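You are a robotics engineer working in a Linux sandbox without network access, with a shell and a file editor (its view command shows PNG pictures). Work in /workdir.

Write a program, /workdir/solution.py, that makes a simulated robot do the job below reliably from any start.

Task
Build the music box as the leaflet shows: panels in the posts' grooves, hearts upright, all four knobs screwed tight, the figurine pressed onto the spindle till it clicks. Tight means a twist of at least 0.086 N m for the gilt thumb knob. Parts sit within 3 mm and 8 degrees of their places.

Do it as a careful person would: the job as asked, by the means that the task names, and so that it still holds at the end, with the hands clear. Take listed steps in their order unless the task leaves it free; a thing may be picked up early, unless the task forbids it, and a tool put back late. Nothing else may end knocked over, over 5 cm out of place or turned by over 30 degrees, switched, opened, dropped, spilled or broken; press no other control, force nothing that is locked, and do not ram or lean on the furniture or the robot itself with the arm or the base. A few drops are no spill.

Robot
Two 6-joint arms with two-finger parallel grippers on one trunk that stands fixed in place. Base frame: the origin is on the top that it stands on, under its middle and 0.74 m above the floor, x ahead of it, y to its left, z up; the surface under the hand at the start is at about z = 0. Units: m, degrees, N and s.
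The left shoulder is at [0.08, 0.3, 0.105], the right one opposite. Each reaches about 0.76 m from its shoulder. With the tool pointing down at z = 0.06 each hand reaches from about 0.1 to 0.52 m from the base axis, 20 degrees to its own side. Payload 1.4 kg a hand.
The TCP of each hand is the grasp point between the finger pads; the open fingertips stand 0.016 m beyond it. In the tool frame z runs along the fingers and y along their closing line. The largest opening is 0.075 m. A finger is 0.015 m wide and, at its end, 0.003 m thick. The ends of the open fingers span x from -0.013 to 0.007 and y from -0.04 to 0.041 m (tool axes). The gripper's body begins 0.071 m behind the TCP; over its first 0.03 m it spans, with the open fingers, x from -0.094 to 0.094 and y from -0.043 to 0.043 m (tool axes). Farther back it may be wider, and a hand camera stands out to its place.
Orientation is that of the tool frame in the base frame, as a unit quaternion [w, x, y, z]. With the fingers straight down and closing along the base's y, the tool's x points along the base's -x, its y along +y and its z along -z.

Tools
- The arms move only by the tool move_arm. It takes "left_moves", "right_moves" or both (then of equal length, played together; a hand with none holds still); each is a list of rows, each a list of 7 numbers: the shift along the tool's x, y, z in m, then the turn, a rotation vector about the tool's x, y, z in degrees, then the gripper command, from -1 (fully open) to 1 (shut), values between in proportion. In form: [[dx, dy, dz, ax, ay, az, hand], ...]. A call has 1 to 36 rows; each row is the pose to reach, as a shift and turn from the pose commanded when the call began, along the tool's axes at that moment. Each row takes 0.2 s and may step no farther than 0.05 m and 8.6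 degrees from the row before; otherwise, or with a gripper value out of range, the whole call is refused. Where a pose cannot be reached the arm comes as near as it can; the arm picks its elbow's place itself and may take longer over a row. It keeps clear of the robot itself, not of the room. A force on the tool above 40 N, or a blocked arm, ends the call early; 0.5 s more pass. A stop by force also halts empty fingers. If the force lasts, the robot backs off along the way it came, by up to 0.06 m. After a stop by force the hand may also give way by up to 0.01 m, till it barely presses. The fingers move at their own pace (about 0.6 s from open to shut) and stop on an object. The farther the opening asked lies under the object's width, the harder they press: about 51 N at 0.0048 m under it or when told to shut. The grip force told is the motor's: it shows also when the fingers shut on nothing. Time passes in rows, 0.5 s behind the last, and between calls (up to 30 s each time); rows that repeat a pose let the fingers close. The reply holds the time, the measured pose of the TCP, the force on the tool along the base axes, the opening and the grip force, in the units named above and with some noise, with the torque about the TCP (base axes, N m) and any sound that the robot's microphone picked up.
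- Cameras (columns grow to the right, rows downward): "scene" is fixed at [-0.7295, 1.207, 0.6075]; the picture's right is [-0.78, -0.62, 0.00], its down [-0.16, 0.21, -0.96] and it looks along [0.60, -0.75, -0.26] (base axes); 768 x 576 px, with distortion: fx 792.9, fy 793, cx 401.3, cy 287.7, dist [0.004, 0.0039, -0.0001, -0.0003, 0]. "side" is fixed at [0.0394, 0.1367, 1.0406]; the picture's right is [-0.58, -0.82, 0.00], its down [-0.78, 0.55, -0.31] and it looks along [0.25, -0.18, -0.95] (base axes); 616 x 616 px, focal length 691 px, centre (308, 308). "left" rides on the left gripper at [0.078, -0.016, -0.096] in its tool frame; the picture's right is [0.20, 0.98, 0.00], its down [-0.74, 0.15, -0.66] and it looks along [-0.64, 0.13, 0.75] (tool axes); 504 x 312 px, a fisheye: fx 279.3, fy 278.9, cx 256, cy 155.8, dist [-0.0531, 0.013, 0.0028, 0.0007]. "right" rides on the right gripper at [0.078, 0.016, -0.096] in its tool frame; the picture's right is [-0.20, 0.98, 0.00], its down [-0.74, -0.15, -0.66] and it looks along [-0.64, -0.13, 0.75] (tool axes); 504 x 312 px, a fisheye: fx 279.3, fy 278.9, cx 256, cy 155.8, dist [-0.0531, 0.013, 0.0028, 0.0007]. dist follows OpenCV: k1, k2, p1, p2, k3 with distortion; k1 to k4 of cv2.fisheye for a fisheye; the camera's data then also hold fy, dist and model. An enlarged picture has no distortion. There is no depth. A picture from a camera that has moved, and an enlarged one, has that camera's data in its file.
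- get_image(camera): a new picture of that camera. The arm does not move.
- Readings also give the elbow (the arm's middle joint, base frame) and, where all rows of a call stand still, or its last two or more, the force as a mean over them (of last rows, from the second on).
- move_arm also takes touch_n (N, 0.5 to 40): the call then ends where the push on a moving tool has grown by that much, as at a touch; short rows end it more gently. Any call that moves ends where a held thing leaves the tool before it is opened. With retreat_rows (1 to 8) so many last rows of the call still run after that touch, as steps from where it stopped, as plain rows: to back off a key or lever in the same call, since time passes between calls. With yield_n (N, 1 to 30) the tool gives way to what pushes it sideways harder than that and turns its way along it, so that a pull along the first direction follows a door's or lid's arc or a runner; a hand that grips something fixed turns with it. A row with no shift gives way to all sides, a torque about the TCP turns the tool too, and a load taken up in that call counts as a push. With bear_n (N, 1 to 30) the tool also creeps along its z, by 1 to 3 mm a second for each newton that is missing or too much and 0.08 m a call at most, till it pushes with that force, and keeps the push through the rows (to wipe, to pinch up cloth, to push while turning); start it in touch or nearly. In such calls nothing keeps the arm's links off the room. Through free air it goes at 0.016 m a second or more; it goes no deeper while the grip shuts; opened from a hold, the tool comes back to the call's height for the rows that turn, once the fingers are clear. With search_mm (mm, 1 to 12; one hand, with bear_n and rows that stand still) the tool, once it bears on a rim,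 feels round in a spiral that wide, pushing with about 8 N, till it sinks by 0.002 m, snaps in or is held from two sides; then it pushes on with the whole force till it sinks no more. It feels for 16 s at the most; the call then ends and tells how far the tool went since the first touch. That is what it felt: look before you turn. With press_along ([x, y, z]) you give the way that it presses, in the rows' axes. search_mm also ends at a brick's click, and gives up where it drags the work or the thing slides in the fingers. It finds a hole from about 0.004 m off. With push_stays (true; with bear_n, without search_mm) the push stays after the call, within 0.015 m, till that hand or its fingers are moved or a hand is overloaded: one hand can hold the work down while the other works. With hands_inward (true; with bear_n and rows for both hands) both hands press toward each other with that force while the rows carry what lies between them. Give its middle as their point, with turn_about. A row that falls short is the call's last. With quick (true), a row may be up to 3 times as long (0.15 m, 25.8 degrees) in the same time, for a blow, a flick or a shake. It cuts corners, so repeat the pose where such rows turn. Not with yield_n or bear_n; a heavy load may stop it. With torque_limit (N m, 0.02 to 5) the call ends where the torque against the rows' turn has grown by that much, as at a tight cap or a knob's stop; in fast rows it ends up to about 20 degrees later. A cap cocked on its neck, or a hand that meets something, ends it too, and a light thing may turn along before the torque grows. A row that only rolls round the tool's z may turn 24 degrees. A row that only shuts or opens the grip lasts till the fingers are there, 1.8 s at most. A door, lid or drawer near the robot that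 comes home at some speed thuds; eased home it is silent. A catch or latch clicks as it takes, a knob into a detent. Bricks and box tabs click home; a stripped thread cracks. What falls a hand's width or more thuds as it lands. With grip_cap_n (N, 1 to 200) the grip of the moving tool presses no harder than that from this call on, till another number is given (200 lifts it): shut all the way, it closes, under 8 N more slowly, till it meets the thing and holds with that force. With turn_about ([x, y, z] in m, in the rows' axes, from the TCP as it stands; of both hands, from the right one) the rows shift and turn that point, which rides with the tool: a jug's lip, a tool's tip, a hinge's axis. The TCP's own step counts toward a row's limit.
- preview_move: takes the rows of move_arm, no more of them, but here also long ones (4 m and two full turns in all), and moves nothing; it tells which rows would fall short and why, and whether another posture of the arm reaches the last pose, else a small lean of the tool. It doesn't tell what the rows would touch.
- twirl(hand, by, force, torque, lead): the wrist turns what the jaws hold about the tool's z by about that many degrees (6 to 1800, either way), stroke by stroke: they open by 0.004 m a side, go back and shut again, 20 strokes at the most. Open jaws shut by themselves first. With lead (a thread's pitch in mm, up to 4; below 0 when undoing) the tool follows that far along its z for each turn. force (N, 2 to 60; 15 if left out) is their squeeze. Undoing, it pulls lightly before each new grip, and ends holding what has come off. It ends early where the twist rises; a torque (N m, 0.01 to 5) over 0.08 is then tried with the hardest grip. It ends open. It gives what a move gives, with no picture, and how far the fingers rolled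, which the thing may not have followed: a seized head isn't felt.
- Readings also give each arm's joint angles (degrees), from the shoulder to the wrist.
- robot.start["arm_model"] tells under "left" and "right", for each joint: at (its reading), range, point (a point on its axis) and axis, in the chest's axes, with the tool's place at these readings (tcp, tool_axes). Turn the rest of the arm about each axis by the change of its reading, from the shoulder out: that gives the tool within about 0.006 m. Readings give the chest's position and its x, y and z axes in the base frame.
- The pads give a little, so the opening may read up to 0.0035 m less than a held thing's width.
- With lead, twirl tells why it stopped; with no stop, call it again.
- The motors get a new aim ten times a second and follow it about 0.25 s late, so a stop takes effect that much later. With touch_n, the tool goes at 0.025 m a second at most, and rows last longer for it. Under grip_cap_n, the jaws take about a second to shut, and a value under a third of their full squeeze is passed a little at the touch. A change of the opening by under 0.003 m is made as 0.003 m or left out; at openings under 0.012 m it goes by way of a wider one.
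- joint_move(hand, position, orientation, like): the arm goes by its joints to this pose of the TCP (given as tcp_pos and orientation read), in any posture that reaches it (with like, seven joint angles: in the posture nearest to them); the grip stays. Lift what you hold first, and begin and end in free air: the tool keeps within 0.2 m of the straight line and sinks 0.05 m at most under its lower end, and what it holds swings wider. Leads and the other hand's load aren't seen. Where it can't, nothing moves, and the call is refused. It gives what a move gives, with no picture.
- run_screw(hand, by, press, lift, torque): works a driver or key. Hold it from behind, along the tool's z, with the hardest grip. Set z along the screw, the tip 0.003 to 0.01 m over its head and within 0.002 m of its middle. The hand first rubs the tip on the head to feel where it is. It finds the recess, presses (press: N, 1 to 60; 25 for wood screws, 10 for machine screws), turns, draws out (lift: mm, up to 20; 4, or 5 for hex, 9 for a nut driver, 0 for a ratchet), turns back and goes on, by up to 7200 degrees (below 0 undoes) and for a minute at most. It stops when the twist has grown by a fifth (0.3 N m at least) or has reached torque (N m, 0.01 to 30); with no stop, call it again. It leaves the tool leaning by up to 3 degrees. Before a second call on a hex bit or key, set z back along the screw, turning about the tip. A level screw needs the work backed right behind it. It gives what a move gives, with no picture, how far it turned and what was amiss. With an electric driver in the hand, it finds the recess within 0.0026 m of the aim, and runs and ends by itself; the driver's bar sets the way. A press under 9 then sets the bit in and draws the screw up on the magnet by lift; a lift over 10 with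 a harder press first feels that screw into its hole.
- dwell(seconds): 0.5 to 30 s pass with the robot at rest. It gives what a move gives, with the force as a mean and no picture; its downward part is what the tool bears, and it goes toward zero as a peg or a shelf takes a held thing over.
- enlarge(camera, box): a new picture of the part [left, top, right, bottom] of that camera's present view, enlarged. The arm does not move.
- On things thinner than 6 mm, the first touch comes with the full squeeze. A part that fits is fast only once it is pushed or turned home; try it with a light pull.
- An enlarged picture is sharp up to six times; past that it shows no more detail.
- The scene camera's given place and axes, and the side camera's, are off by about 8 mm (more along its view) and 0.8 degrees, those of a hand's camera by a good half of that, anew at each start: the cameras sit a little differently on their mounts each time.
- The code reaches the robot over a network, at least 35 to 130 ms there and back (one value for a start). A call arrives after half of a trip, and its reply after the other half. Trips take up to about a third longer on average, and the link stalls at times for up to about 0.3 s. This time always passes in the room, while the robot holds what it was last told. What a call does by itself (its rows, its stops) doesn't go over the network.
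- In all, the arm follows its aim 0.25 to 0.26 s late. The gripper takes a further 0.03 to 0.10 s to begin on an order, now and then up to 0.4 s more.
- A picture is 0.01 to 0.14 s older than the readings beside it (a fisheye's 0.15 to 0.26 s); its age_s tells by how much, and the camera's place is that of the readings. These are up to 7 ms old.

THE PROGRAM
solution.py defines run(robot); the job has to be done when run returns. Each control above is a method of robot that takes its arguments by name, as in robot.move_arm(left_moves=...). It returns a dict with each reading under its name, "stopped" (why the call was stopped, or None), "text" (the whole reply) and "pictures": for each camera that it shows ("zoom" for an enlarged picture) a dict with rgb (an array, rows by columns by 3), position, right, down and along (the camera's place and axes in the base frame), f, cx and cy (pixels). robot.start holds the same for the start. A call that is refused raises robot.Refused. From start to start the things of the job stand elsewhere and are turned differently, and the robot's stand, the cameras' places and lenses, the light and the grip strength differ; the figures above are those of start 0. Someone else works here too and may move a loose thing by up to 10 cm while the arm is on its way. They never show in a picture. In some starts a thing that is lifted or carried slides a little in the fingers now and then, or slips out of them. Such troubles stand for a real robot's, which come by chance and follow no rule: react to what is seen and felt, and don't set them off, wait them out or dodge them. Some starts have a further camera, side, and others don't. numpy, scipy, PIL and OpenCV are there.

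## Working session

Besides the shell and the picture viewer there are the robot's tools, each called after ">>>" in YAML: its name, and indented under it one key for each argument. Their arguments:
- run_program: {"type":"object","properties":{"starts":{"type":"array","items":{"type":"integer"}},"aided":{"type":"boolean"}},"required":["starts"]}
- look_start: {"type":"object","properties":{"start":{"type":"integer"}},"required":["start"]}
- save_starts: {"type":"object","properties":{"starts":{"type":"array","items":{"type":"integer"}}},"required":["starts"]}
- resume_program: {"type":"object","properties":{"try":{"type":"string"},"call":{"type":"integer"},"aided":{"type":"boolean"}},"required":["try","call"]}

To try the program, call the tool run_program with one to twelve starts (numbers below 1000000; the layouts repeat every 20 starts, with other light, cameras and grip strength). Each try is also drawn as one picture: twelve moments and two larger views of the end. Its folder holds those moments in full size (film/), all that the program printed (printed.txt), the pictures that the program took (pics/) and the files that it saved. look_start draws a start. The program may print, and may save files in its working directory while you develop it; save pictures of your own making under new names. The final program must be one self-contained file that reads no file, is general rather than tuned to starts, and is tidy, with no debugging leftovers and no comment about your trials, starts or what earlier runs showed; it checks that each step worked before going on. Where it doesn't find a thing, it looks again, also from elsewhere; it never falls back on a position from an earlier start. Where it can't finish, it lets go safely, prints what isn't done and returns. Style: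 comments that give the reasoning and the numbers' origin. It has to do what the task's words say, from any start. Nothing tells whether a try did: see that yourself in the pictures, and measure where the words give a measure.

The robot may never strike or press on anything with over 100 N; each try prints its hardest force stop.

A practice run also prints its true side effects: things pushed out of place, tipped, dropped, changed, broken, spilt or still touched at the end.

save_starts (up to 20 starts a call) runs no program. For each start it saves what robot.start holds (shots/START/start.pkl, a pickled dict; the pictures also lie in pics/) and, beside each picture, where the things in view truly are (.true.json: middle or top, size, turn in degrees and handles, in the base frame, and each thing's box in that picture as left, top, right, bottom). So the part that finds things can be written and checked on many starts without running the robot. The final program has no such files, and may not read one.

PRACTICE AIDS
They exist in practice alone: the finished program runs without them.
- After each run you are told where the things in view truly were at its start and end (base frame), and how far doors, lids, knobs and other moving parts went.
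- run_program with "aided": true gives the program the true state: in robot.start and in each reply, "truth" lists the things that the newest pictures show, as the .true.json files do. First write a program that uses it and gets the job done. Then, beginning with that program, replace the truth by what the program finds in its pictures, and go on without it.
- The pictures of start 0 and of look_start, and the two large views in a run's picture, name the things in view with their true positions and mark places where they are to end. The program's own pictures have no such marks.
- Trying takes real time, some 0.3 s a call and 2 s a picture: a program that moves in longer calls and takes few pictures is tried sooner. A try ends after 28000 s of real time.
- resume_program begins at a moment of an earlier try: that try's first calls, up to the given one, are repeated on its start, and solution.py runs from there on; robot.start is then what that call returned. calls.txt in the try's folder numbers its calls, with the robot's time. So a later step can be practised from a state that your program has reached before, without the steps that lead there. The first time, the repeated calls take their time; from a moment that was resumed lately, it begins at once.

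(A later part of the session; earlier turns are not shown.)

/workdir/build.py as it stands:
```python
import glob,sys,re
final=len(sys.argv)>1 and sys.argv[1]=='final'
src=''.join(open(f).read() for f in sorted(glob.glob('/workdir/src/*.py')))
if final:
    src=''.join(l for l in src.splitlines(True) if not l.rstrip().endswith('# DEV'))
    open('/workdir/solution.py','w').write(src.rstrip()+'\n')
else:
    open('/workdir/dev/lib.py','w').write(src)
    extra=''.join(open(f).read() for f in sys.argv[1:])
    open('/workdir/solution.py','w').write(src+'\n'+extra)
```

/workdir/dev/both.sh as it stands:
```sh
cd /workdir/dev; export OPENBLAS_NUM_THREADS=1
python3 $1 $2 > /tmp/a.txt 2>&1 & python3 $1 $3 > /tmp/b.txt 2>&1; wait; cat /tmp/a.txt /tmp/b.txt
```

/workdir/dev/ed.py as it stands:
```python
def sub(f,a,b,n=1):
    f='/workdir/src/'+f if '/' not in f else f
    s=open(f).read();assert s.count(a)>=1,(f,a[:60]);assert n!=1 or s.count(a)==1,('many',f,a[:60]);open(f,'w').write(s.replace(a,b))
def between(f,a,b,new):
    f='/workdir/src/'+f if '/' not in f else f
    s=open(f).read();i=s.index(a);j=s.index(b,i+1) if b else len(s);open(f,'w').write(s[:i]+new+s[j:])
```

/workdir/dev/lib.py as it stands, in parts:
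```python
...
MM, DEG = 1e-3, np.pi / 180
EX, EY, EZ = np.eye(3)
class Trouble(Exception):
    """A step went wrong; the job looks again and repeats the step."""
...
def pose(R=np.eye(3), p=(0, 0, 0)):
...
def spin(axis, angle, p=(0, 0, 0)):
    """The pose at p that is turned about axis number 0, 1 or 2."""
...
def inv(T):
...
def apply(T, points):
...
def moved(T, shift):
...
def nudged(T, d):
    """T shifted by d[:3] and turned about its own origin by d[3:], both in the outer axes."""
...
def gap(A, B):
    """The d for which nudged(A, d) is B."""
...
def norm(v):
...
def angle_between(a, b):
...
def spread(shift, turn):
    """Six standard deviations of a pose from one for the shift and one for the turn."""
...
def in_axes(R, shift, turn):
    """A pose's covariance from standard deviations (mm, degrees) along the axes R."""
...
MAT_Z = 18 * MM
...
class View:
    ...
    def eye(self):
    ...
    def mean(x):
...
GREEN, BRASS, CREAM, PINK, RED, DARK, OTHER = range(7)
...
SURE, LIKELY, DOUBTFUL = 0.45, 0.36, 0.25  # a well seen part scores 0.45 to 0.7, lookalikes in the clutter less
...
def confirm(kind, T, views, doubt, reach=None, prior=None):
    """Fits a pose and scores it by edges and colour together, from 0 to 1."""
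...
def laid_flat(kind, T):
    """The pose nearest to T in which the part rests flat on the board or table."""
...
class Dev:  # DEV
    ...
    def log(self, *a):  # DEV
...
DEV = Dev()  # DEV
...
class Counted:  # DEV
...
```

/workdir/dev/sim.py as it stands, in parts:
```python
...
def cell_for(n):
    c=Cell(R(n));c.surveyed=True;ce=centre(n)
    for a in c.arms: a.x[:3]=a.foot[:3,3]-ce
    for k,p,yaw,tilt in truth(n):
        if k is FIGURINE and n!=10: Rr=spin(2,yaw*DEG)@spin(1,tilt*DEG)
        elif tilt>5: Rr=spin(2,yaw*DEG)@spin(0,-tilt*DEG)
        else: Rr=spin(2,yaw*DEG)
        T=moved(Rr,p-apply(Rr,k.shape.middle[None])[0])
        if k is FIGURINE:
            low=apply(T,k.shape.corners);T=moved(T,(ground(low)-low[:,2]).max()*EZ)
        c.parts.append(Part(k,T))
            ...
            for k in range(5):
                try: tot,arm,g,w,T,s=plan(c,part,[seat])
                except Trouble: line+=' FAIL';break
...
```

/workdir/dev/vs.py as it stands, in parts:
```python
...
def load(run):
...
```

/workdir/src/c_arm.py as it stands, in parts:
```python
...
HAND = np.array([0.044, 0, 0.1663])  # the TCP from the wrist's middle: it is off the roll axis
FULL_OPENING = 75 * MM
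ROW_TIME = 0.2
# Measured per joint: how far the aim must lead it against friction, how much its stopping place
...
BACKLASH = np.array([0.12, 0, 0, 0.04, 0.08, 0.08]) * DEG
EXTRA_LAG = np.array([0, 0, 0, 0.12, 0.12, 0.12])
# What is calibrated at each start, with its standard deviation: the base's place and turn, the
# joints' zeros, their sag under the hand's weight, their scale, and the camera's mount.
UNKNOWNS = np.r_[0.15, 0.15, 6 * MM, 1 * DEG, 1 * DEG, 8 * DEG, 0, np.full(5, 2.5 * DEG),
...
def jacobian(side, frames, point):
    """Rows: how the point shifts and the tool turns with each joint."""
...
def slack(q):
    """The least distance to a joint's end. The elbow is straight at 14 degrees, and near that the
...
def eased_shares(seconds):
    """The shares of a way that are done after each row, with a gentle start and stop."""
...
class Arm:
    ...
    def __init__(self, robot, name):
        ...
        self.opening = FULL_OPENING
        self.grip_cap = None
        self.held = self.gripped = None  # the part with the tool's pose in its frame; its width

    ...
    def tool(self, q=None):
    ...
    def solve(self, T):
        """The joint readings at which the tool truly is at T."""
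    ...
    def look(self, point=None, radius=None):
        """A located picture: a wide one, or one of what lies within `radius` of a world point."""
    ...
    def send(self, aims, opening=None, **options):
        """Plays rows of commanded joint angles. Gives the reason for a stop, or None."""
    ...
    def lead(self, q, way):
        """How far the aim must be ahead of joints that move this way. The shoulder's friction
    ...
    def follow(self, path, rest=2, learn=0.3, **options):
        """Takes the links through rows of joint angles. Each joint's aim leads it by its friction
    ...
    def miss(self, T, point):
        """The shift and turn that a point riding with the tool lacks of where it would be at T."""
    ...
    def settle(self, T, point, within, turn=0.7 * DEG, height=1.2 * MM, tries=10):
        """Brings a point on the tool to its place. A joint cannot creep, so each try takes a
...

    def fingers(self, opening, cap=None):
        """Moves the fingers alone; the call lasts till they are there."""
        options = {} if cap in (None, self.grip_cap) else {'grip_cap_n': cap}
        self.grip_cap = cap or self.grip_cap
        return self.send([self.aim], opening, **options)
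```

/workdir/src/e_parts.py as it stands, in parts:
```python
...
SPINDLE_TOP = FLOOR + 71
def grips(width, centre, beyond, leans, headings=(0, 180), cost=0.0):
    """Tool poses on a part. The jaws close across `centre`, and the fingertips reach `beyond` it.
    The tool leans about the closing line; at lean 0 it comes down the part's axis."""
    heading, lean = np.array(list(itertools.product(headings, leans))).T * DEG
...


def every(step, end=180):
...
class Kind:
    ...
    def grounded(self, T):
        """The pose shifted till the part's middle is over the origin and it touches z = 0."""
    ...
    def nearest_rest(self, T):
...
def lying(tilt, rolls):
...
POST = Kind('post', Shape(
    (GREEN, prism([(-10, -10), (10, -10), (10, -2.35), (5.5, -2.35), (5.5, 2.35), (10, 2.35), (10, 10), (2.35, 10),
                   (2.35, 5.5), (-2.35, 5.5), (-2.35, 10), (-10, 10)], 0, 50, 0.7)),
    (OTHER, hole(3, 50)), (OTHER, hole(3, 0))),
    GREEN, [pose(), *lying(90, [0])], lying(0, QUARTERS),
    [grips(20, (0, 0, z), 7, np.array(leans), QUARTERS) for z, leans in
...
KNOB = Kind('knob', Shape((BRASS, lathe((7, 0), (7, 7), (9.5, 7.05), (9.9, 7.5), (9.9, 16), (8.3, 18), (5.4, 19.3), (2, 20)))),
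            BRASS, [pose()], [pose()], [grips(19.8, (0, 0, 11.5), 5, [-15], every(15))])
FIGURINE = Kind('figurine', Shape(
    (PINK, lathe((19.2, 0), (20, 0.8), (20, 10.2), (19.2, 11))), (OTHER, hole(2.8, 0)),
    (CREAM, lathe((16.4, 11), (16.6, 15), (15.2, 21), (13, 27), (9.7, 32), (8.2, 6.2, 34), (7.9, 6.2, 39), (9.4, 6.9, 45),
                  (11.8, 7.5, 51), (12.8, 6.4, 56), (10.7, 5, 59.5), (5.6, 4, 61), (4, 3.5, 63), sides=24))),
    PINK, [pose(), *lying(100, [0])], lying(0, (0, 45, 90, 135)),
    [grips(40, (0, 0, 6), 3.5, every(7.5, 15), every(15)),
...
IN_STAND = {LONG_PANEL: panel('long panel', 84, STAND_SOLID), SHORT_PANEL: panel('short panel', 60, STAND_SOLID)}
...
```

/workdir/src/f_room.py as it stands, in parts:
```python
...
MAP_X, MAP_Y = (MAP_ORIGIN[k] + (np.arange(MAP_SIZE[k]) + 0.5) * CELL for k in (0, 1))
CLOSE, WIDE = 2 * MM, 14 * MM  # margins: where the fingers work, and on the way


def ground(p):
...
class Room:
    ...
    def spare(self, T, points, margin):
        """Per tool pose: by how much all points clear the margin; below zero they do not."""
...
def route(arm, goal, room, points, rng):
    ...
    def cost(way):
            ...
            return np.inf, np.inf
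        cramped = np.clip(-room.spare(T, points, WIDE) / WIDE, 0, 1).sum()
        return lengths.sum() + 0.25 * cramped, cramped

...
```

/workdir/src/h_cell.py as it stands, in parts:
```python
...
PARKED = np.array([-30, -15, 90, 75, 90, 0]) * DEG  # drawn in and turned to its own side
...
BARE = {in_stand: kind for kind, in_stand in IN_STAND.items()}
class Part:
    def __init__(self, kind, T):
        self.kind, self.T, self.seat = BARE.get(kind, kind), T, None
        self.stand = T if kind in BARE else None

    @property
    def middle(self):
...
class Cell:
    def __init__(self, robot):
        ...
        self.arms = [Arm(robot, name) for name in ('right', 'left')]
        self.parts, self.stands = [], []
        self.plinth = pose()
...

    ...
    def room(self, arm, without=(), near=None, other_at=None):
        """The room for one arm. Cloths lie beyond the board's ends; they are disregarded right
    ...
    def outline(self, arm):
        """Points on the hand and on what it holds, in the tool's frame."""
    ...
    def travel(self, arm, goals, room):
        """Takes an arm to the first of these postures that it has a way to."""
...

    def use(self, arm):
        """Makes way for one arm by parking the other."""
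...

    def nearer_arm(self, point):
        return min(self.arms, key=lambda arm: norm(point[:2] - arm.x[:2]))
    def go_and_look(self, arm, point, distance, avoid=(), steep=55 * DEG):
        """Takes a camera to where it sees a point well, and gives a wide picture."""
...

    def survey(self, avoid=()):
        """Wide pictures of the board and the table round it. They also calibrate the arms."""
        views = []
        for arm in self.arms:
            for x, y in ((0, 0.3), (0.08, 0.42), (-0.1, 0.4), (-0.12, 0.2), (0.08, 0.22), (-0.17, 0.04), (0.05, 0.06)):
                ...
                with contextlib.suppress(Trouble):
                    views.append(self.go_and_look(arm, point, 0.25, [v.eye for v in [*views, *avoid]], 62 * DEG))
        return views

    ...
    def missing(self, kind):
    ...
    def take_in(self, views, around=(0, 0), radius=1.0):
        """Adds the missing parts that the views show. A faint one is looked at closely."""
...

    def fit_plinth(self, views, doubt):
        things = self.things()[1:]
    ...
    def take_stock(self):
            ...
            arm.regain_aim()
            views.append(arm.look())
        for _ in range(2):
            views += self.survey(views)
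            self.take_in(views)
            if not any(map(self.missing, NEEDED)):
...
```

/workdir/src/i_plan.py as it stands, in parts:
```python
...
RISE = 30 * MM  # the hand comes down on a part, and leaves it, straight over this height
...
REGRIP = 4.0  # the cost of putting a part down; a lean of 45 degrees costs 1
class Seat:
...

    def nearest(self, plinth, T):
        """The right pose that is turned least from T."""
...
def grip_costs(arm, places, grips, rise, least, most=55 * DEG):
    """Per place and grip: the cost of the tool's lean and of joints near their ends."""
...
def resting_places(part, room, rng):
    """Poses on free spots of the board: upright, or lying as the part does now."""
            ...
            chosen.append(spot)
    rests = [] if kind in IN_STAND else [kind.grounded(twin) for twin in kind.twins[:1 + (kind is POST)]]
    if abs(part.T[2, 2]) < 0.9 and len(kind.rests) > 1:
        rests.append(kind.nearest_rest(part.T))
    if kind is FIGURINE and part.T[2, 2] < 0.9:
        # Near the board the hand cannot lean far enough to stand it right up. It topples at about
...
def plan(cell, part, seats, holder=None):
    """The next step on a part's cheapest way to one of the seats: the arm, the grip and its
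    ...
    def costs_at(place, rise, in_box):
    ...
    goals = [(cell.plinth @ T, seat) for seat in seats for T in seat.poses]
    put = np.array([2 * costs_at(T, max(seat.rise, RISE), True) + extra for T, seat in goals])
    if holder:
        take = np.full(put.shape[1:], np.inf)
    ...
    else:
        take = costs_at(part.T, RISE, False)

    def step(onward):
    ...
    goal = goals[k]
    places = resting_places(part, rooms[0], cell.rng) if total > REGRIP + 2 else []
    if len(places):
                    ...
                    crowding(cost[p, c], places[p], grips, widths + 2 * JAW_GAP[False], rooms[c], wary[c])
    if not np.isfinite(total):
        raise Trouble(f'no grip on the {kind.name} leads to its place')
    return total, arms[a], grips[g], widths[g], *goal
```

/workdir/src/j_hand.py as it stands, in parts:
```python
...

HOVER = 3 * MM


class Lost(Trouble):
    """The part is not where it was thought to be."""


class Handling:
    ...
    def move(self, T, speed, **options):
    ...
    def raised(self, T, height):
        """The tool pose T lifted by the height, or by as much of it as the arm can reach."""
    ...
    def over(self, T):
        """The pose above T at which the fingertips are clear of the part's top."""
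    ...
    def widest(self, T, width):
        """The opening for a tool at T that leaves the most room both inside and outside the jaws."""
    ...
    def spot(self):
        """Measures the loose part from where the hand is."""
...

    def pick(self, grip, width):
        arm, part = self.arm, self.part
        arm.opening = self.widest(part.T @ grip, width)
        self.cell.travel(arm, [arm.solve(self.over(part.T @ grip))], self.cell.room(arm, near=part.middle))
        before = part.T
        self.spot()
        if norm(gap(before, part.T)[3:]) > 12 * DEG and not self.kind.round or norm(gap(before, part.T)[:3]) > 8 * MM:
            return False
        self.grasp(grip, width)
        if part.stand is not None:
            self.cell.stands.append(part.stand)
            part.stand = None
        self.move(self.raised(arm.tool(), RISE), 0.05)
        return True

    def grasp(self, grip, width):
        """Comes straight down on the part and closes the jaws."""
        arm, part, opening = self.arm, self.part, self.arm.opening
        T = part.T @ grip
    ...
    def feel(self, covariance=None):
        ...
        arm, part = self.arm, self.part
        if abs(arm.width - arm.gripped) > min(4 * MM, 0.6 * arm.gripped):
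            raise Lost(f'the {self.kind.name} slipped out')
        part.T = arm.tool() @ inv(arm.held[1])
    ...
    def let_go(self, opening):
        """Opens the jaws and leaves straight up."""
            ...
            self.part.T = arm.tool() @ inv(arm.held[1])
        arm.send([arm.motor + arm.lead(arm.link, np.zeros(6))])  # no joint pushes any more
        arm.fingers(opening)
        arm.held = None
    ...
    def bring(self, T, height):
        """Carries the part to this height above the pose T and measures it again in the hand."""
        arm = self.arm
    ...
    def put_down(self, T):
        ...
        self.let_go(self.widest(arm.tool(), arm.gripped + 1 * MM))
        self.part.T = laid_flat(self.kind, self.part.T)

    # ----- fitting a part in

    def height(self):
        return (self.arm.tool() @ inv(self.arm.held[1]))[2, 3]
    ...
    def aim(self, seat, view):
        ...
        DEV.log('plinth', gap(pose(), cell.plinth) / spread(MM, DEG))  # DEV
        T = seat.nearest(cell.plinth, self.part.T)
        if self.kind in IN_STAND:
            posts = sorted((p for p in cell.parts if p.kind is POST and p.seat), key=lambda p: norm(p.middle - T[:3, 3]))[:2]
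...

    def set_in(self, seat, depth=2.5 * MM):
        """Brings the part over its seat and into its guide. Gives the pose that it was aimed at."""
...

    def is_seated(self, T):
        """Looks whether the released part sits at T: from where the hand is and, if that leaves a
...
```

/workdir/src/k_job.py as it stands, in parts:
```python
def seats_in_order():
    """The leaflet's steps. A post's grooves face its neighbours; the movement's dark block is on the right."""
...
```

View /workdir/v/a.png

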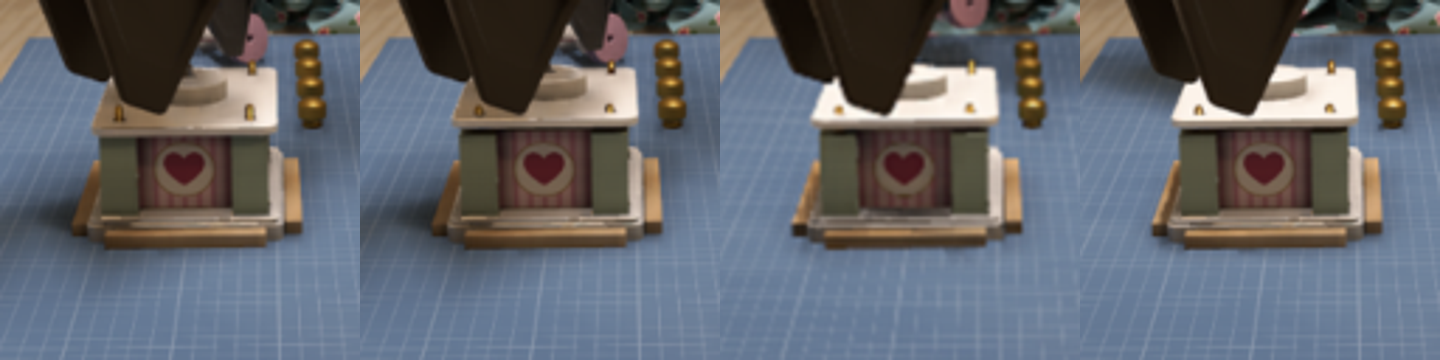

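```bash
cd /workdir && cat > /tmp/e.py <<'E'
import sys;sys.path.insert(0,'/workdir/dev')
from ed import *
# parts
between('e_parts.py',"            BRASS, [pose()], [pose()], [grips(19.8","FIGURINE =",'''            BRASS, [pose(), *lying(90, [0]), *lying(180, [0])], [pose()],
            # At a lean of -15 degrees the wrist's middle is over the knob, so mainly the wrist turns it.
            [grips(19.8, (0, 0, 11.5), 5, [-15], every(15)),
             grips(19.8, (0, 0, 11.5), 4, [lean for lean in every(22.5) if lean not in (0, -22.5)], every(30), np.inf)])
''')
sub('e_parts.py',"at lean 0 it comes down the part's axis.\"\"\"","at lean 0 it comes down the part's axis. `cost` counts\n    against using the grip in the box.\"\"\"")
# planner
sub('i_plan.py','''    put = np.array([2 * costs_at(T, max(seat.rise, RISE), True) + extra for T, seat in goals])
''','''    # A knob must also be turned through a good stroke from there.
    turns = spin(2, np.array([0, -60, -120] if kind is KNOB else [0]) * DEG)
    put = np.array([2 * np.max([costs_at(T @ turn, max(seat.rise, RISE), True) for turn in turns], 0) + extra
                    for T, seat in goals])
''')
sub('i_plan.py','''    if not np.isfinite(total):
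        raise Trouble(f'no grip on the {kind.name} leads to its place')
    return total, arms[a], grips[g], widths[g], *goal
''','''    if not np.isfinite(total):
        raise Trouble(f'no grip on the {kind.name} leads to its place')
    DEV.log('== plan', kind.name, arms[a].name, '%.1f' % total, 'seat' if goal[1] else 'regrip', 'lean %.0f > %.0f' % tuple(angle_between((P @ grips[g])[:3, 2], -EZ) / DEG for P in (part.T, goal[0])), 't=%d' % max(arm.reply['t'] for arm in arms))  # DEV
    return arms[a], grips[g], widths[g], *goal
''')
sub('i_plan.py','''    rests = [] if kind in IN_STAND else [kind.grounded(twin) for twin in kind.twins[:1 + (kind is POST)]]
''','''    rests = [kind.grounded(twin) for twin in kind.twins[:1 + (kind is POST)]]
''')
sub('i_plan.py','if total > REGRIP + 2 else []','if total > REGRIP + 2 and kind not in IN_STAND else []')
sub('i_plan.py','''    if kind is FIGURINE and part.T[2, 2] < 0.9:''','''    if kind is KNOB and part.T[2, 2] < -0.5:
        rests[1] = kind.rests[1]  # one that stands on its head is laid on its side first
    if kind is FIGURINE and part.T[2, 2] < 0.9:''')
sub('i_plan.py',"    if abs(part.T[2, 2]) < 0.9 and len(kind.rests) > 1:","    if kind.nearest_rest(part.T)[2, 2] < 0.9 and (kind is not POST or abs(part.T[2, 2]) < 0.9):")
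# route
sub('f_room.py','''        cramped = np.clip(-room.spare(T, points, WIDE) / WIDE, 0, 1).sum()
''','''        # A loose part may have been moved since it was seen, so low flight counts as cramped too.
        under_way = norm(T[:, None, :2, 3] - ends[:, :2, 3]).min(1) > 0.04
        low = np.clip((SAFE_HEIGHT - apply(T, points)[..., 2].min(1)) / 0.05, 0, 1) * under_way
        cramped = np.clip(-room.spare(T, points, WIDE) / WIDE, 0, 1).sum() + 0.5 * low.sum()
''')
sub('f_room.py','''and on the way
''','''and on the way
SAFE_HEIGHT = 85 * MM  # over a post or the figurine that stands on the board
''')
# cell
sub('h_cell.py','''    def fit_plinth(self''','''    def find_again(self, part):
        """Forgets a part's pose and seeks it: round where it was, then everywhere."""
        point = np.r_[part.middle[:2], MAT_Z]
        self.parts.remove(part)
        views = []
        for count, distance in ((2, 0.22), (3, 0.3)):
            for _ in range(count):
                with contextlib.suppress(Trouble):
                    views.append(self.go_and_look(self.nearer_arm(point), point, distance, [v.eye for v in views], 62 * DEG))
            self.take_in(views, point, distance * 0.7)
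            if not self.missing(part.kind):
                return
        self.take_in(views + self.survey())

    def loose(self, kind):
        """The parts of a kind that are still to be built in; seeks them if none is known."""
        views = []
        while not (parts := [p for p in self.parts if p.kind is kind and not p.seat]):
            if len(views) > 20:
                raise Trouble(f'no {kind.name} is to be found')
            views += self.survey(views) or [None] * 21
            self.take_in(views)
        return parts

    def fit_plinth(self''')
between('h_cell.py','    def loose(self','    def fit_plinth','''    def loose(self, kind):
        """The parts of a kind that are still to be built in; seeks them if none is known."""
        if all(part.seat for part in self.parts if part.kind is kind):
            self.take_in(self.survey())
        return [part for part in self.parts if part.kind is kind and not part.seat]

''')
sub('h_cell.py','''    def survey(self, avoid=()):
        """Wide pictures of the board and the table round it. They also calibrate the arms."""
        views = []
        for arm in self.arms:''','''    def survey(self):
        """Wide pictures of the board and the table round it, from other places than last time.
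        They also calibrate the arms."""
        views = []
        for arm in self.arms:''')
sub('h_cell.py','''[v.eye for v in [*views, *avoid]], 62 * DEG))
        return views''','''self.eyes[-28:], 62 * DEG))
                    self.eyes.append(views[-1].eye)
        return views''')
sub('h_cell.py','''        self.parts, self.stands = [], []''','''        self.parts, self.stands, self.eyes = [], [], []''')
sub('h_cell.py','''            views.append(arm.look())
        for _ in range(2):
            views += self.survey(views)''','''            views.append(arm.look())
            self.eyes.append(views[-1].eye)
        for _ in range(2):
            views += self.survey()''')
# handling
sub('j_hand.py','''        if abs(arm.width - arm.gripped) > min(4 * MM, 0.6 * arm.gripped):
            raise Lost''','''        if not arm.holds():
            raise Lost''')
sub('c_arm.py','''    def fingers(self''','''    def holds(self):
        """Whether the jaws are still as far apart as when they took the part."""
        return bool(self.held) and abs(self.width - self.gripped) < min(4 * MM, 0.6 * self.gripped)

    def fingers(self''')
sub('c_arm.py','''    def fingers(self, opening, cap=None):
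        """Moves the fingers alone; the call lasts till they are there."""
        options = {} if cap in (None, self.grip_cap) else {'grip_cap_n': cap}
        self.grip_cap = cap or self.grip_cap
        return self.send([self.aim], opening, **options)''','''    def fingers(self, opening, cap=HARDEST):
        """Moves the fingers alone; the call lasts till they are there."""
        options = {} if cap == self.grip_cap else {'grip_cap_n': cap}
        self.grip_cap = cap
        return self.send([self.aim], opening, **options)

    def relax(self):
        """Takes back whatever the joints push with."""
        self.send([self.motor + self.lead(self.link, np.zeros(6))])''')
sub('c_arm.py','self.grip_cap = None','self.grip_cap = HARDEST')
sub('c_arm.py','''FULL_OPENING = 75 * MM
''','''FULL_OPENING, HARDEST = 75 * MM, 200
''')
sub('c_arm.py','''EXTRA_LAG = np.array([0, 0, 0, 0.12, 0.12, 0.12])
''','''EXTRA_LAG = np.array([0, 0, 0, 0.12, 0.12, 0.12])
STIFFNESS = np.array([80, 80, 80, 20, 10, 10])  # N m per radian of lead
''')
sub('j_hand.py','''        arm.send([arm.motor + arm.lead(arm.link, np.zeros(6))])  # no joint pushes any more
''','''        arm.relax()
''')
sub('j_hand.py','''"""Carries the part to this height above the pose T and measures it again in the hand."""''','''"""Carries the part to this height above the pose T."""''')
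sub('j_hand.py','''        self.part.T = laid_flat(self.kind, self.part.T)
''','''        # A part that was let go at a tilt drops flat about its lowest point.
        flat, corners = laid_flat(self.kind, self.part.T), apply(self.part.T, self.shape.corners)
        self.part.T = moved(flat, (corners - apply(flat, self.shape.corners))[corners[:, 2].argmin()] * (1, 1, 0))
''')
between('j_hand.py','    def is_seated(self',None,'''    def seen_at(self, T, views, starts):
        """Measures the released part near its pose T. Its guide fixes it sideways, so one picture
        tells its height."""
        fits = [confirm(self.kind, start, views, in_axes(np.eye(3), (0.5, 0.5, 2), (1, 1, 6)), 2.5 * MM) for start in starts]
        score, found, _ = max(fits, key=lambda result: result[0])
        DEV.log('seen %.2f' % score, gap(T, found) / spread(MM, DEG))  # DEV
        return found if score > DOUBTFUL else None

    def is_seated(self, T, felt):
        """Looks whether the released part sits at T: from where the hand is, and from another side
        too unless the arm felt it go home and the first look agrees."""
        part, views = self.part, self.look(25 * MM)
        turns = spin(2, np.array([0, 15, -15, 30, -30, 45] if self.kind is POST else [0]) * DEG)
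        starts = [moved(T, rise * EZ) @ turn for turn in turns for rise in (0, 3 * MM, part.T[2, 3] - T[2, 3])]

        def home(found):
            rises = (apply(found, self.shape.corners) - apply(T, self.shape.corners))[:, 2]
            return rises.mean() < 1.3 * MM and rises.max() < 2 * MM and (self.kind.round or abs(gap(T, found)[5]) < 5 * DEG)

        found = self.seen_at(T, views, starts[:3]) if felt else None
        if found is None or not home(found):
            self.cell.go_and_look(self.arm, part.middle, 0.17, [views[0][0].eye], 45 * DEG)
            found = self.seen_at(T, views + self.look(25 * MM), starts)
        if found is None:
            raise Lost(f'the {self.kind.name} is not seen in its place')
        part.T = found
        return home(found)

    def insert(self, T, seat):
        arm = self.arm
        self.bring(T, seat.rise)
        T = self.set_in(seat, {KNOB: 2 * MM, FIGURINE: 1.5 * MM}.get(self.kind, 2.5 * MM))
        for _ in range(3):
            grip, width = arm.held[1], arm.gripped
            felt = {KNOB: self.screw, FIGURINE: self.press}.get(self.kind, self.sink)(T)
            self.let_go(self.widest(arm.tool(), width + 1 * MM))
            # A knob's twist and the figurine's click cannot be seen; they must have been felt.
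            if self.is_seated(T, felt) and (felt or self.kind not in (KNOB, FIGURINE)):
                self.part.seat, seat.part = seat, self.part
                return
            if self.kind.round:
                self.part.T = pose(T[:3, :3], self.part.T[:3, 3])
            self.cell.travel(arm, [arm.solve(self.over(self.part.T @ grip))], self.cell.room(arm, near=self.part.middle))
            self.grasp(grip, width)
        raise Trouble(f'the {self.kind.name} does not go home')

    # ----- the knobs and the figurine

    def stroke(self, T, start, end, speed, **options):
        """Turns the hand about the knob's axis, from one angle to another from the pose T."""
        arm = self.arm
        angles = start + (end - start) * eased_shares(abs(end - start) / speed)
        return arm.follow(arm.solve(T @ spin(2, angles) @ arm.held[1]), learn=0, **options)

    def screw(self, T):
        """Runs the knob down with a light grip, which slips once it bears, then tightens it.
        Tells whether the twist was felt."""
        arm, part = self.arm, self.part
        angles = every(2, 360) * DEG
        angles = np.arange(-240, 241, 2) * DEG
        blocked = angles[(slack(arm.solve(T @ spin(2, angles) @ arm.held[1])) < 5 * DEG) & (abs(angles) > 3 * DEG)]
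        first, last = blocked[blocked > 0].min(), blocked[blocked < 0].max()
        DEV.log('span', first / DEG, last / DEG, 'height', self.height() / MM)  # DEV
        # The first stroke starts the thread. It is slow, and pushes with about 1.5 N.
        if self.stroke(moved(T, (self.height() - T[2, 3] - 3 * MM) * EZ), 0, last, 40 * DEG):
            raise Trouble('the knob is blocked')
        arm.held = part, KNOB.grips[norm(gap(KNOB.grips, arm.held[1])[:, 3:]).argmin()]
        at, level = last, moved(T, 1.5 * MM * EZ)

        def regrip(angle, cap):
            arm.fingers(34 * MM, cap)
            self.stroke(level, at, angle, 90 * DEG, quick=True)
            arm.settle(level @ spin(2, angle) @ arm.held[1], 11 * MM * EZ, 2 * MM, 3 * DEG, 2 * MM, tries=3)
            arm.fingers(0, cap)
            if not arm.holds():
                raise Lost('the knob has come off its rod')

        high = 5 * MM
        for _ in range(4):
            for _ in range(int(np.ceil(high / THREAD_PITCH * 2 * np.pi / (first - last)))):
                regrip(first, LIGHT_GRIP)
                self.stroke(moved(level, -2.5 * MM * EZ), first, last, 80 * DEG, quick=True)
            arm.fingers(44 * MM, LIGHT_GRIP)
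            part.T = moved(T, 2 * MM * EZ)
            found = self.seen_at(T, self.look(), [moved(T, rise * EZ) for rise in (0, 2.5 * MM, 5 * MM)])
            if found is None:
                raise Lost('the knob is not seen on its rod')
            high = found[2, 3] - T[2, 3]
            if high < 0.9 * MM:
                break
        else:
            return False
        middle = (first + last) / 2
        for _ in range(8):
            regrip(middle + 50 * DEG, HARDEST)
            stopped = self.stroke(T, middle + 50 * DEG, middle - 50 * DEG, 30 * DEG, torque_limit=TWIST)
            at = gap(T, arm.tool() @ inv(arm.held[1]))[5]
            at = middle + (at - middle + np.pi) % (2 * np.pi) - np.pi
            DEV.log('tighten', (middle + 50 * DEG - at) / DEG, stopped, arm.reply[arm.name + '_ft_torque'])  # DEV
            if stopped and 'torque' in stopped:
                # After such a stop the arm may pull back a little. A last stroke, with a grip that
                # slips at the same twist, makes sure that the knob is left tight.
                regrip(middle + 20 * DEG, FIRM_GRIP)
                self.stroke(T, middle + 20 * DEG, middle - 20 * DEG, 25 * DEG)
                DEV.log('last', arm.reply[arm.name + '_ft_torque'], arm.reply[arm.name + '_gripper_force'])  # DEV
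                arm.fingers(34 * MM)
                return True
        return False

    def press(self, T):
        """Pushes the figurine down its spindle, harder and harder till it clicks. Each joint leads
        by just its share of the force, so that the push stays straight."""
        arm = self.arm
        for force in (6, 11, 16, 21, 26, 31):
            frames = arm.frames(arm.link)
            J = jacobian(arm.side, frames, apply(frames[6], inv(arm.held[1])[None, :3, 3])[0])
            upright = arm.solve(moved(T, (self.height() - T[2, 3]) * EZ) @ arm.held[1])
            aim = upright + arm.lead(upright, -np.sign(J[:, 2]) * (0, 1, 1, 0, 0, 0)) - force * J[:, 2] / STIFFNESS
            stopped = arm.send([*np.linspace(arm.aim, aim, 5)[1:], aim, aim, aim])
            DEV.log('press', force, 'left %.1f' % ((self.height() - T[2, 3]) / MM), arm.force, arm.miss(T @ arm.held[1], inv(arm.held[1])[:3, 3]) / spread(MM, DEG), 'kp', -jacobian(arm.side, frames, frames[6][:3, 3]) @ np.r_[arm.force, arm.reply[arm.name + '_ft_torque']], (arm.aim - arm.motor) / DEG, [l for l in arm.reply['text'].split('\\n') if not l.startswith(('left', 'right', 'chest', 't:'))])  # DEV
            if stopped or 'click' in arm.reply['text']:
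                break
        return 'click' in arm.reply['text']
''')
sub('j_hand.py','''        angles = every(2, 360) * DEG
''','')
sub('j_hand.py','def set_in(self, seat, depth=2.5 * MM):','def set_in(self, seat, depth):')
sub('j_hand.py','''HOVER = 3 * MM
''','''HOVER = 3 * MM
THREAD_PITCH = 0.8 * MM  # M5
# The pads slip on a knob at about 0.005 N m for each newton of the cap on the grip. A stop on torque
# is good to about 0.06 N m, so a limit of 0.16 proves the 0.086 N m that count as tight.
LIGHT_GRIP, FIRM_GRIP, TWIST = 20, 35, 0.16
''')
sub('j_hand.py','''        T = seat.nearest(cell.plinth, self.part.T)
''','''        T = seat.nearest(cell.plinth, self.part.T)
''')
open('/workdir/src/k_job.py','a').write('''

class Job:
    def __init__(self, robot):
        self.cell, self.steps, self.busy = Cell(robot), seats_in_order(), None
        self.troubles = Trouble, robot.Refused, np.linalg.LinAlgError

    def advance(self, seats):
        """Takes one part a step nearer to one of these seats."""
        cell = self.cell
        if not any(arm.held for arm in cell.arms):
            parts = cell.loose(seats[0].kind)
            if not parts:
                raise Trouble(f'no {seats[0].kind.name} is to be found')
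            part = min(parts, key=lambda part: part.setbacks)
            part.setbacks += 1
            arm, grip, width, _, _ = plan(cell, part, seats)
            self.busy = Handling(cell, arm, part)
            if not self.busy.pick(grip, width):
                return
        *_, T, seat = plan(cell, self.busy.part, seats, self.busy.arm)
        if seat:
            self.busy.insert(T, seat)
        else:
            self.busy.put_down(T)
        self.busy.part.setbacks -= 1
        self.busy = None

    def recover(self, trouble):
        """Gets the hand clear, and seeks its part if that has been lost."""
        if not self.busy:
            return
        arm, part = self.busy.arm, self.busy.part
        arm.relax()
        lost = isinstance(trouble, Lost)
        if arm.held and (lost or not arm.holds()):
            part.T, arm.held, lost = arm.tool() @ inv(arm.held[1]), None, True
            arm.fingers(min(arm.gripped + 10 * MM, FULL_OPENING))
        with contextlib.suppress(Trouble):
            self.busy.lift()
        if not arm.held:
            self.busy = None
        if lost:
            self.cell.find_again(part)

    def fill(self, seats):
        """One step of the leaflet."""
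        failures = 0
        for _ in range(12 + 6 * len(seats)):
            free = [seat for seat in seats if not seat.part]
            if not free or failures > 4 + len(seats):
                break
            DEV.save(self.cell, self.steps) if not self.busy else None  # DEV
            try:
                self.advance(free)
            except self.troubles as trouble:
                print('Setback:', trouble)
                DEV.log('!! trouble', repr(trouble))  # DEV
                failures += 1
                with contextlib.suppress(*self.troubles):
                    self.recover(trouble)
        return all(seat.part for seat in seats)

    def finish(self):
        """Puts down what is still held and draws both arms in."""
        for arm in self.cell.arms:
            with contextlib.suppress(*self.troubles):
                if arm.held:
                    Handling(self.cell, arm, arm.held[0]).put_aside()
            with contextlib.suppress(*self.troubles):
                self.cell.park(arm)


def run(robot):
    DEV.on, robot = True, Counted(robot)  # DEV
    job = Job(robot)
    with contextlib.suppress(*job.troubles):
        job.cell.take_stock()
    # A later step would shut in what an earlier one has left undone, so the job ends there.
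    done = all(job.fill(seats) for seats in job.steps)
    job.finish()
    undone = [seat.kind.name for seats in job.steps for seat in seats if not seat.part]
    print('The music box is built.' if done else 'Not built in: ' + ', '.join(undone))
''')
sub('h_cell.py','''        self.stand = T if kind in BARE else None
''','''        self.stand = T if kind in BARE else None
        self.setbacks = 0
''')
between('h_cell.py','    def use(self','    def nearer_arm','''    def park(self, arm):
        if abs(arm.link - PARKED).max() > 8 * DEG:
            self.travel(arm, [PARKED], self.room(arm, near=arm.tool()[:3, 3]))

    def use(self, arm):
        """Makes way for one arm by parking the other."""
        self.park(self.arms[arm is self.arms[0]])
        return arm

''')
sub('j_hand.py','''        self.move(self.raised(arm.tool(), RISE), 0.05)
        return True
''','''        self.lift()
        return True

    def lift(self):
        """Straight up: clear of the board, or in the box clear of the rods."""
        T = self.arm.tool()
        in_box = (abs(T[:2, 3]) < (0.07, 0.08)).all()
        lowest = apply(T, self.cell.outline(self.arm))[:, 2].min()
        self.move(self.raised(T, max(RISE, in_box * (SPINDLE_TOP * MM + 6 * MM - lowest))), 0.05)
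''')
sub('j_hand.py','''
    # ----- fitting a part in
''','''
    def put_aside(self):
        """Puts the part down on any free spot that suits the present grip."""
        places = resting_places(self.part, self.cell.room(self.arm), self.cell.rng)
        cost = grip_costs(self.arm, places, self.arm.held[1][None], RISE, 3 * DEG)[:, 0]
        if not np.isfinite(cost).any():
            raise Trouble(f'there is no place to put the {self.kind.name} down')
        self.put_down(places[cost.argmin()])

    # ----- fitting a part in
''')
sub('/workdir/dev/sim.py','try: tot,arm,g,w,T,s=plan','try: arm,g,w,T,s=plan')
sub('/workdir/dev/sim.py',"    for a in c.arms: a.x[:3]=a.foot[:3,3]-ce\n","    for a in c.arms: a.x[:3]=a.foot[:3,3]-ce;a.reply={'t':0}\n")
E
python3 /tmp/e.py && cat > dev/xr.py <<'E'
def run(robot):
    DEV.on=True
    job=Job(robot);job.cell=DEV.load(robot,job.steps,RUN,CALL)
    for a in job.cell.arms: a.grip_cap=a.grip_cap or HARDEST
    done=all(job.fill(job.steps[k]) for k in WHICH)
    job.finish();print(done)
E
cat > dev/rs.sh <<'E'
# rs.sh run call which
cd /workdir; sed "s/RUN/'$1'/; s/CALL/$2/; s/WHICH/$3/" dev/xr.py > /tmp/xr.py; python3 build.py /tmp/xr.py
E
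sh dev/rs.sh 018_start2 405 "(6,)"; sh dev/both.sh sim.py "0 1 2 3 4 5 6 7 8 9" "10 11 12 13 14 15 16 17 18 19" | cut -c1-200
```

```text
0: |m L7>7 R7>7 |f R40>44 R14>14 4s
1: |k R14>14 L14>14 |f R0>0 R40>44 L14>14 5s
2: |f R0>0 R40>44 R14>14 4s
3: |p L19>19 R19>19 |p R9>9 R19>19 |f R8>14 L40>44 R14>14 5s
4: |f R14>14 R40>43 R14>14 4s
5: |p R19>19 L39>50 L20>20 |f R0>0 R40>44 R14>14 5s
6: |p L40>50 L20>20 |k R14>14 L14>14 |f R47>39 L14>14 5s
7: |m L22>22 R7>7 |f R6>0 R40>44 R7>7 5s
8: |p R29>29 R19>19 |f R16>20 R40>44 R14>14 5s
9: |f R42>44 R14>14 4s
10:|p L0>0 R19>19 |p L9>10 R39>50 R20>20 |f R47>43 R14>14 5s
11:|p L19>19 R19>19 |f R40>44 R14>14 4s
12:|k R14>14 L14>14 |f R40>44 L14>14 4s
13:|f R47>39 R14>14 4s
14:|m L7>7 R14>14 |p R19>19 R9>9 |f R40>44 R14>14 4s
15:|f R40>44 R7>7 4s
16:|p L0>0 L19>19 |p R19>19 R19>19 |p R40>50 R10>10 |k R14>14 L14>14 |f R0>0 R40>44 R14>14 6s
17:|p L9>9 R19>19 |p L19>19 R9>9 |p R40>50 R10>10 |f R13>20 R40>44 R7>7 5s
18:|m L0>0 L7>7 |p L9>9 R19>19 |k R14>14 L14>14 |f R49>44 L14>14 5s
19:|m L7>7 L7>7 |f R0>0 R40>43 L14>14 5s
```

```bash
cd /workdir && cat > /tmp/e.py <<'E'
import sys;sys.path.insert(0,'/workdir/dev')
from ed import *
sub('i_plan.py','''    def nearest(self''','''    def may_hold(self, part):
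        """Whether this seat's thread or snap may have taken the part, which then must not be lifted."""
        off = part.T[:3, 3] - self.poses[0][:3, 3]
        return self.kind is part.kind in (KNOB, FIGURINE) and norm(off[:2]) < 4 * MM and part.T[2, 3] < self.entry - 1 * MM

    def nearest(self''')
sub('i_plan.py','''    else:
        take = costs_at(part.T, RISE, False)''','''    elif seats[0].may_hold(part):
        take = np.zeros(put.shape[1:])
    else:
        take = costs_at(part.T, RISE, False)''')
sub('i_plan.py','''    places = resting_places(part, rooms[0], cell.rng) if total > REGRIP + 2 and kind not in IN_STAND else []
''','''    worth_trying = total > REGRIP + 2 and kind not in IN_STAND and not seats[0].may_hold(part)
    places = resting_places(part, rooms[0], cell.rng) if worth_trying else []
''')
between('j_hand.py','    def insert(self','    # ----- the knobs','''    def insert(self, T, seat):
        self.bring(T, seat.rise)
        T = self.set_in(seat, {KNOB: 2 * MM, FIGURINE: 1.5 * MM}.get(self.kind, 2.5 * MM))
        self.drive_home(T, seat, self.arm.held[1], self.arm.gripped)

    def drive_home(self, T, seat, grip, width):
        """Takes a part that is in its guide down to the pose T, lets go and checks it."""
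        arm, part = self.arm, self.part
        for _ in range(3):
            if not arm.held:
                if self.kind in (KNOB, FIGURINE):
                    part.T = pose(T[:3, :3], part.T[:3, 3])
                arm.opening = self.widest(part.T @ grip, width + 1 * MM)
                self.cell.travel(arm, [arm.solve(self.over(part.T @ grip))], self.cell.room(arm, near=part.middle))
                self.grasp(grip, width)
            felt = {KNOB: self.screw, FIGURINE: self.press}.get(self.kind, self.sink)(T)
            self.let_go(self.widest(arm.tool(), width + 1 * MM))
            # A knob's twist and the figurine's click cannot be seen; they must have been felt.
            if self.is_seated(T, felt) and (felt or self.kind not in (KNOB, FIGURINE)):
                part.seat, seat.part = seat, part
                return
        raise Trouble(f'the {self.kind.name} does not go home')

''')
between('k_job.py','    def advance(self','    def fill(self','''    def begun(self, part):
        return [seat for seats in self.steps for seat in seats if seat.may_hold(part)]

    def advance(self, seats):
        """Takes one part a step nearer to one of these seats."""
        cell = self.cell
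        if not self.busy:
            parts = cell.loose(seats[0].kind)
            if not parts:
                raise Trouble(f'no {seats[0].kind.name} is to be found')
            part = min(parts, key=lambda part: (not self.begun(part), part.setbacks))
            part.setbacks += 1
            arm, grip, width, T, seat = plan(cell, part, self.begun(part) or seats)
            self.busy = Handling(cell, arm, part)
            if self.begun(part):
                self.busy.drive_home(T, seat, grip, width)
            else:
                self.busy.pick(grip, width)
            part.setbacks -= 1
        if self.busy.arm.held:
            *_, T, seat = plan(cell, self.busy.part, seats, self.busy.arm)
            if seat:
                self.busy.insert(T, seat)
            else:
                self.busy.put_down(T)
        self.busy = None

    def recover(self, trouble):
        """Gets the hand clear, and seeks its part if that has been lost."""
        handling, lost = self.busy, isinstance(trouble, Lost)
        arm, part = handling.arm, handling.part
        arm.relax()
        if arm.held:
            part.T = arm.tool() @ inv(arm.held[1])
            lost = lost or not arm.holds()
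            if lost or self.begun(part):
                arm.held = None
                arm.fingers(min(arm.gripped + 10 * MM, FULL_OPENING))
        self.busy = handling if arm.held else None
        with contextlib.suppress(Trouble):
            handling.lift()
        if lost:
            self.cell.find_again(part)

''')
sub('k_job.py','''                with contextlib.suppress(*self.troubles):
                    self.recover(trouble)''','''                if self.busy:
                    with contextlib.suppress(*self.troubles):
                        self.recover(trouble)''')
between('j_hand.py','    def pick(self','    def lift(self','''    def pick(self, grip, width):
        """Takes the part, unless it turns out to lie so differently that it needs a new plan."""
        arm, part = self.arm, self.part
        arm.opening = self.widest(part.T @ grip, width)
        self.cell.travel(arm, [arm.solve(self.over(part.T @ grip))], self.cell.room(arm, near=part.middle))
        before = part.T
        self.spot()
        if self.kind.round:
            part.T = nudged(before, np.r_[part.T[:3, 3] - before[:3, 3], np.cross(before[:3, 2], part.T[:3, 2])])
        change = gap(before, part.T)
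        if norm(change[3:]) < 12 * DEG and norm(change[:3]) < 8 * MM:
            self.grasp(grip, width)
            if part.stand is not None:
                self.cell.stands.append(part.stand)
                part.stand = None
            self.lift()

''')
sub('/workdir/dev/xr.py',"    done=","""    for a in job.cell.arms:
        if a.held and job.begun(a.held[0]):
            p=a.held[0];s=job.begun(p)[0];p.T=s.poses[0];Handling(job.cell,a,p).let_go(.034);p.seat,s.part=s,p
    done=""")
E
python3 /tmp/e.py; sh dev/rs.sh 020_start2 475 "(5,6)"
```

```text
(no output)
```

>>> resume_program:
  try: "020_start2"
  call: 475
  aided: true

```text
start 2: the program crashed; ended at 1009 s after 0 calls; force stops 0; side effects: music knob is still touched; picture: runs/023_start2/film.png
truly, at the start (base frame, m): musical movement middle [0.368, 0.098, 0.054], turned -108.0 degrees; grooved corner post middle [0.268, 0.05, 0.043], turned 93.0 degrees; grooved corner post middle [0.392, -0.161, 0.043], turned -91.0 degrees; grooved corner post middle [0.143, -0.062, 0.043], turned -148.0 degrees; grooved corner post middle [0.152, 0.058, 0.043], turned -113.0 degrees; long striped panel middle [0.37, 0.24, 0.041], turned -90.0 degrees; long striped panel middle [0.31, 0.24, 0.041], turned -90.0 degrees; short striped panel middle [0.25, 0.24, 0.041], turned -90.0 degrees; short striped panel middle [0.19, 0.24, 0.041], turned -90.0 degrees; music box deck middle [0.335, -0.295, 0.027], turned -90.0 degrees; gilt thumb knob middle [0.22, -0.22, 0.028], turned -90.0 degrees; gilt thumb knob middle [0.22, -0.275, 0.028], turned -90.0 degrees; gilt thumb knob middle [0.22, -0.33, 0.028], turned -90.0 degrees; gilt thumb knob middle [0.22, -0.385, 0.028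], turned -90.0 degrees; turntable figurine middle [0.285, -0.41, 0.034], turned -46.0 degrees; pink baby t-shirt middle [0.218, 0.476, 0.034], its own corners (two of the hem, then the upper outer ends) [[0.17, 0.437, 0.002], [0.201, 0.454, 0.002], [0.298, 0.425, 0.006], [0.181, 0.566, 0.001]], the middle of its top edge [0.298, 0.519, 0.008], 23% lying open
truly, at the end (base frame, m): musical movement middle [0.295, -0.07, 0.067], turned -91.0 degrees; grooved corner post middle [0.258, -0.118, 0.053], turned -1.0 degrees; grooved corner post middle [0.331, -0.023, 0.053], turned 180.0 degrees; grooved corner post middle [0.259, -0.022, 0.053], turned -91.0 degrees; grooved corner post middle [0.331, -0.119, 0.053], turned 89.0 degrees; long striped panel middle [0.259, -0.07, 0.054], turned -91.0 degrees; short striped panel middle [0.296, -0.023, 0.054], turned -1.0 degrees; short striped panel middle [0.294, -0.118, 0.054], turned -1.0 degrees; music box deck middle [0.295, -0.07, 0.086], turned -91.0 degrees; gilt thumb knob middle [0.22, -0.22, 0.028], turned -90.0 degrees; gilt thumb knob middle [0.22, -0.275, 0.028], turned -90.0 degrees; gilt thumb knob middle [0.259, -0.117, 0.093], turned 118.0 degrees; gilt thumb knob middle [0.22, -0.385, 0.028], turned -90.0 degrees; turntable figurine middle [0.286, -0.41, 0.034], turned -46.0 degrees; music box plinth middle [0.295, -0.07, 0.055], turned -91.0 degrees; blue project board middle [0.295, -0.07, 0.015], turned -90.0 degrees
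Traceback (most recent call last):
  File "solution.py", line 2141, in run
    job=Job(robot);job.cell=DEV.load(robot,job.steps,'020_start2',475)
  File "solution.py", line 2017, in __init__
    self.cell, self.steps, self.busy = Cell(robot), seats_in_order(), None
                                       ~~~~^^^^^^^
  File "solution.py", line 1306, in __init__
    self.arms = [Arm(robot, name) for name in ('right', 'left')]
                 ~~~^^^^^^^^^^^^^
  File "solution.py", line 401, in __init__
    self.lens = robot.start['pictures'][name]
                ~~~~~~~~~~~~~~~~~~~~~~~^^^^^^
KeyError: 'right'
```

```bash
cd /workdir; cut -c1-330 runs/023_start2/log.txt | grep -v "settled after [01]\|plinth\|closed\|feel"
```

```text
cut: runs/023_start2/log.txt: No such file or directory
```

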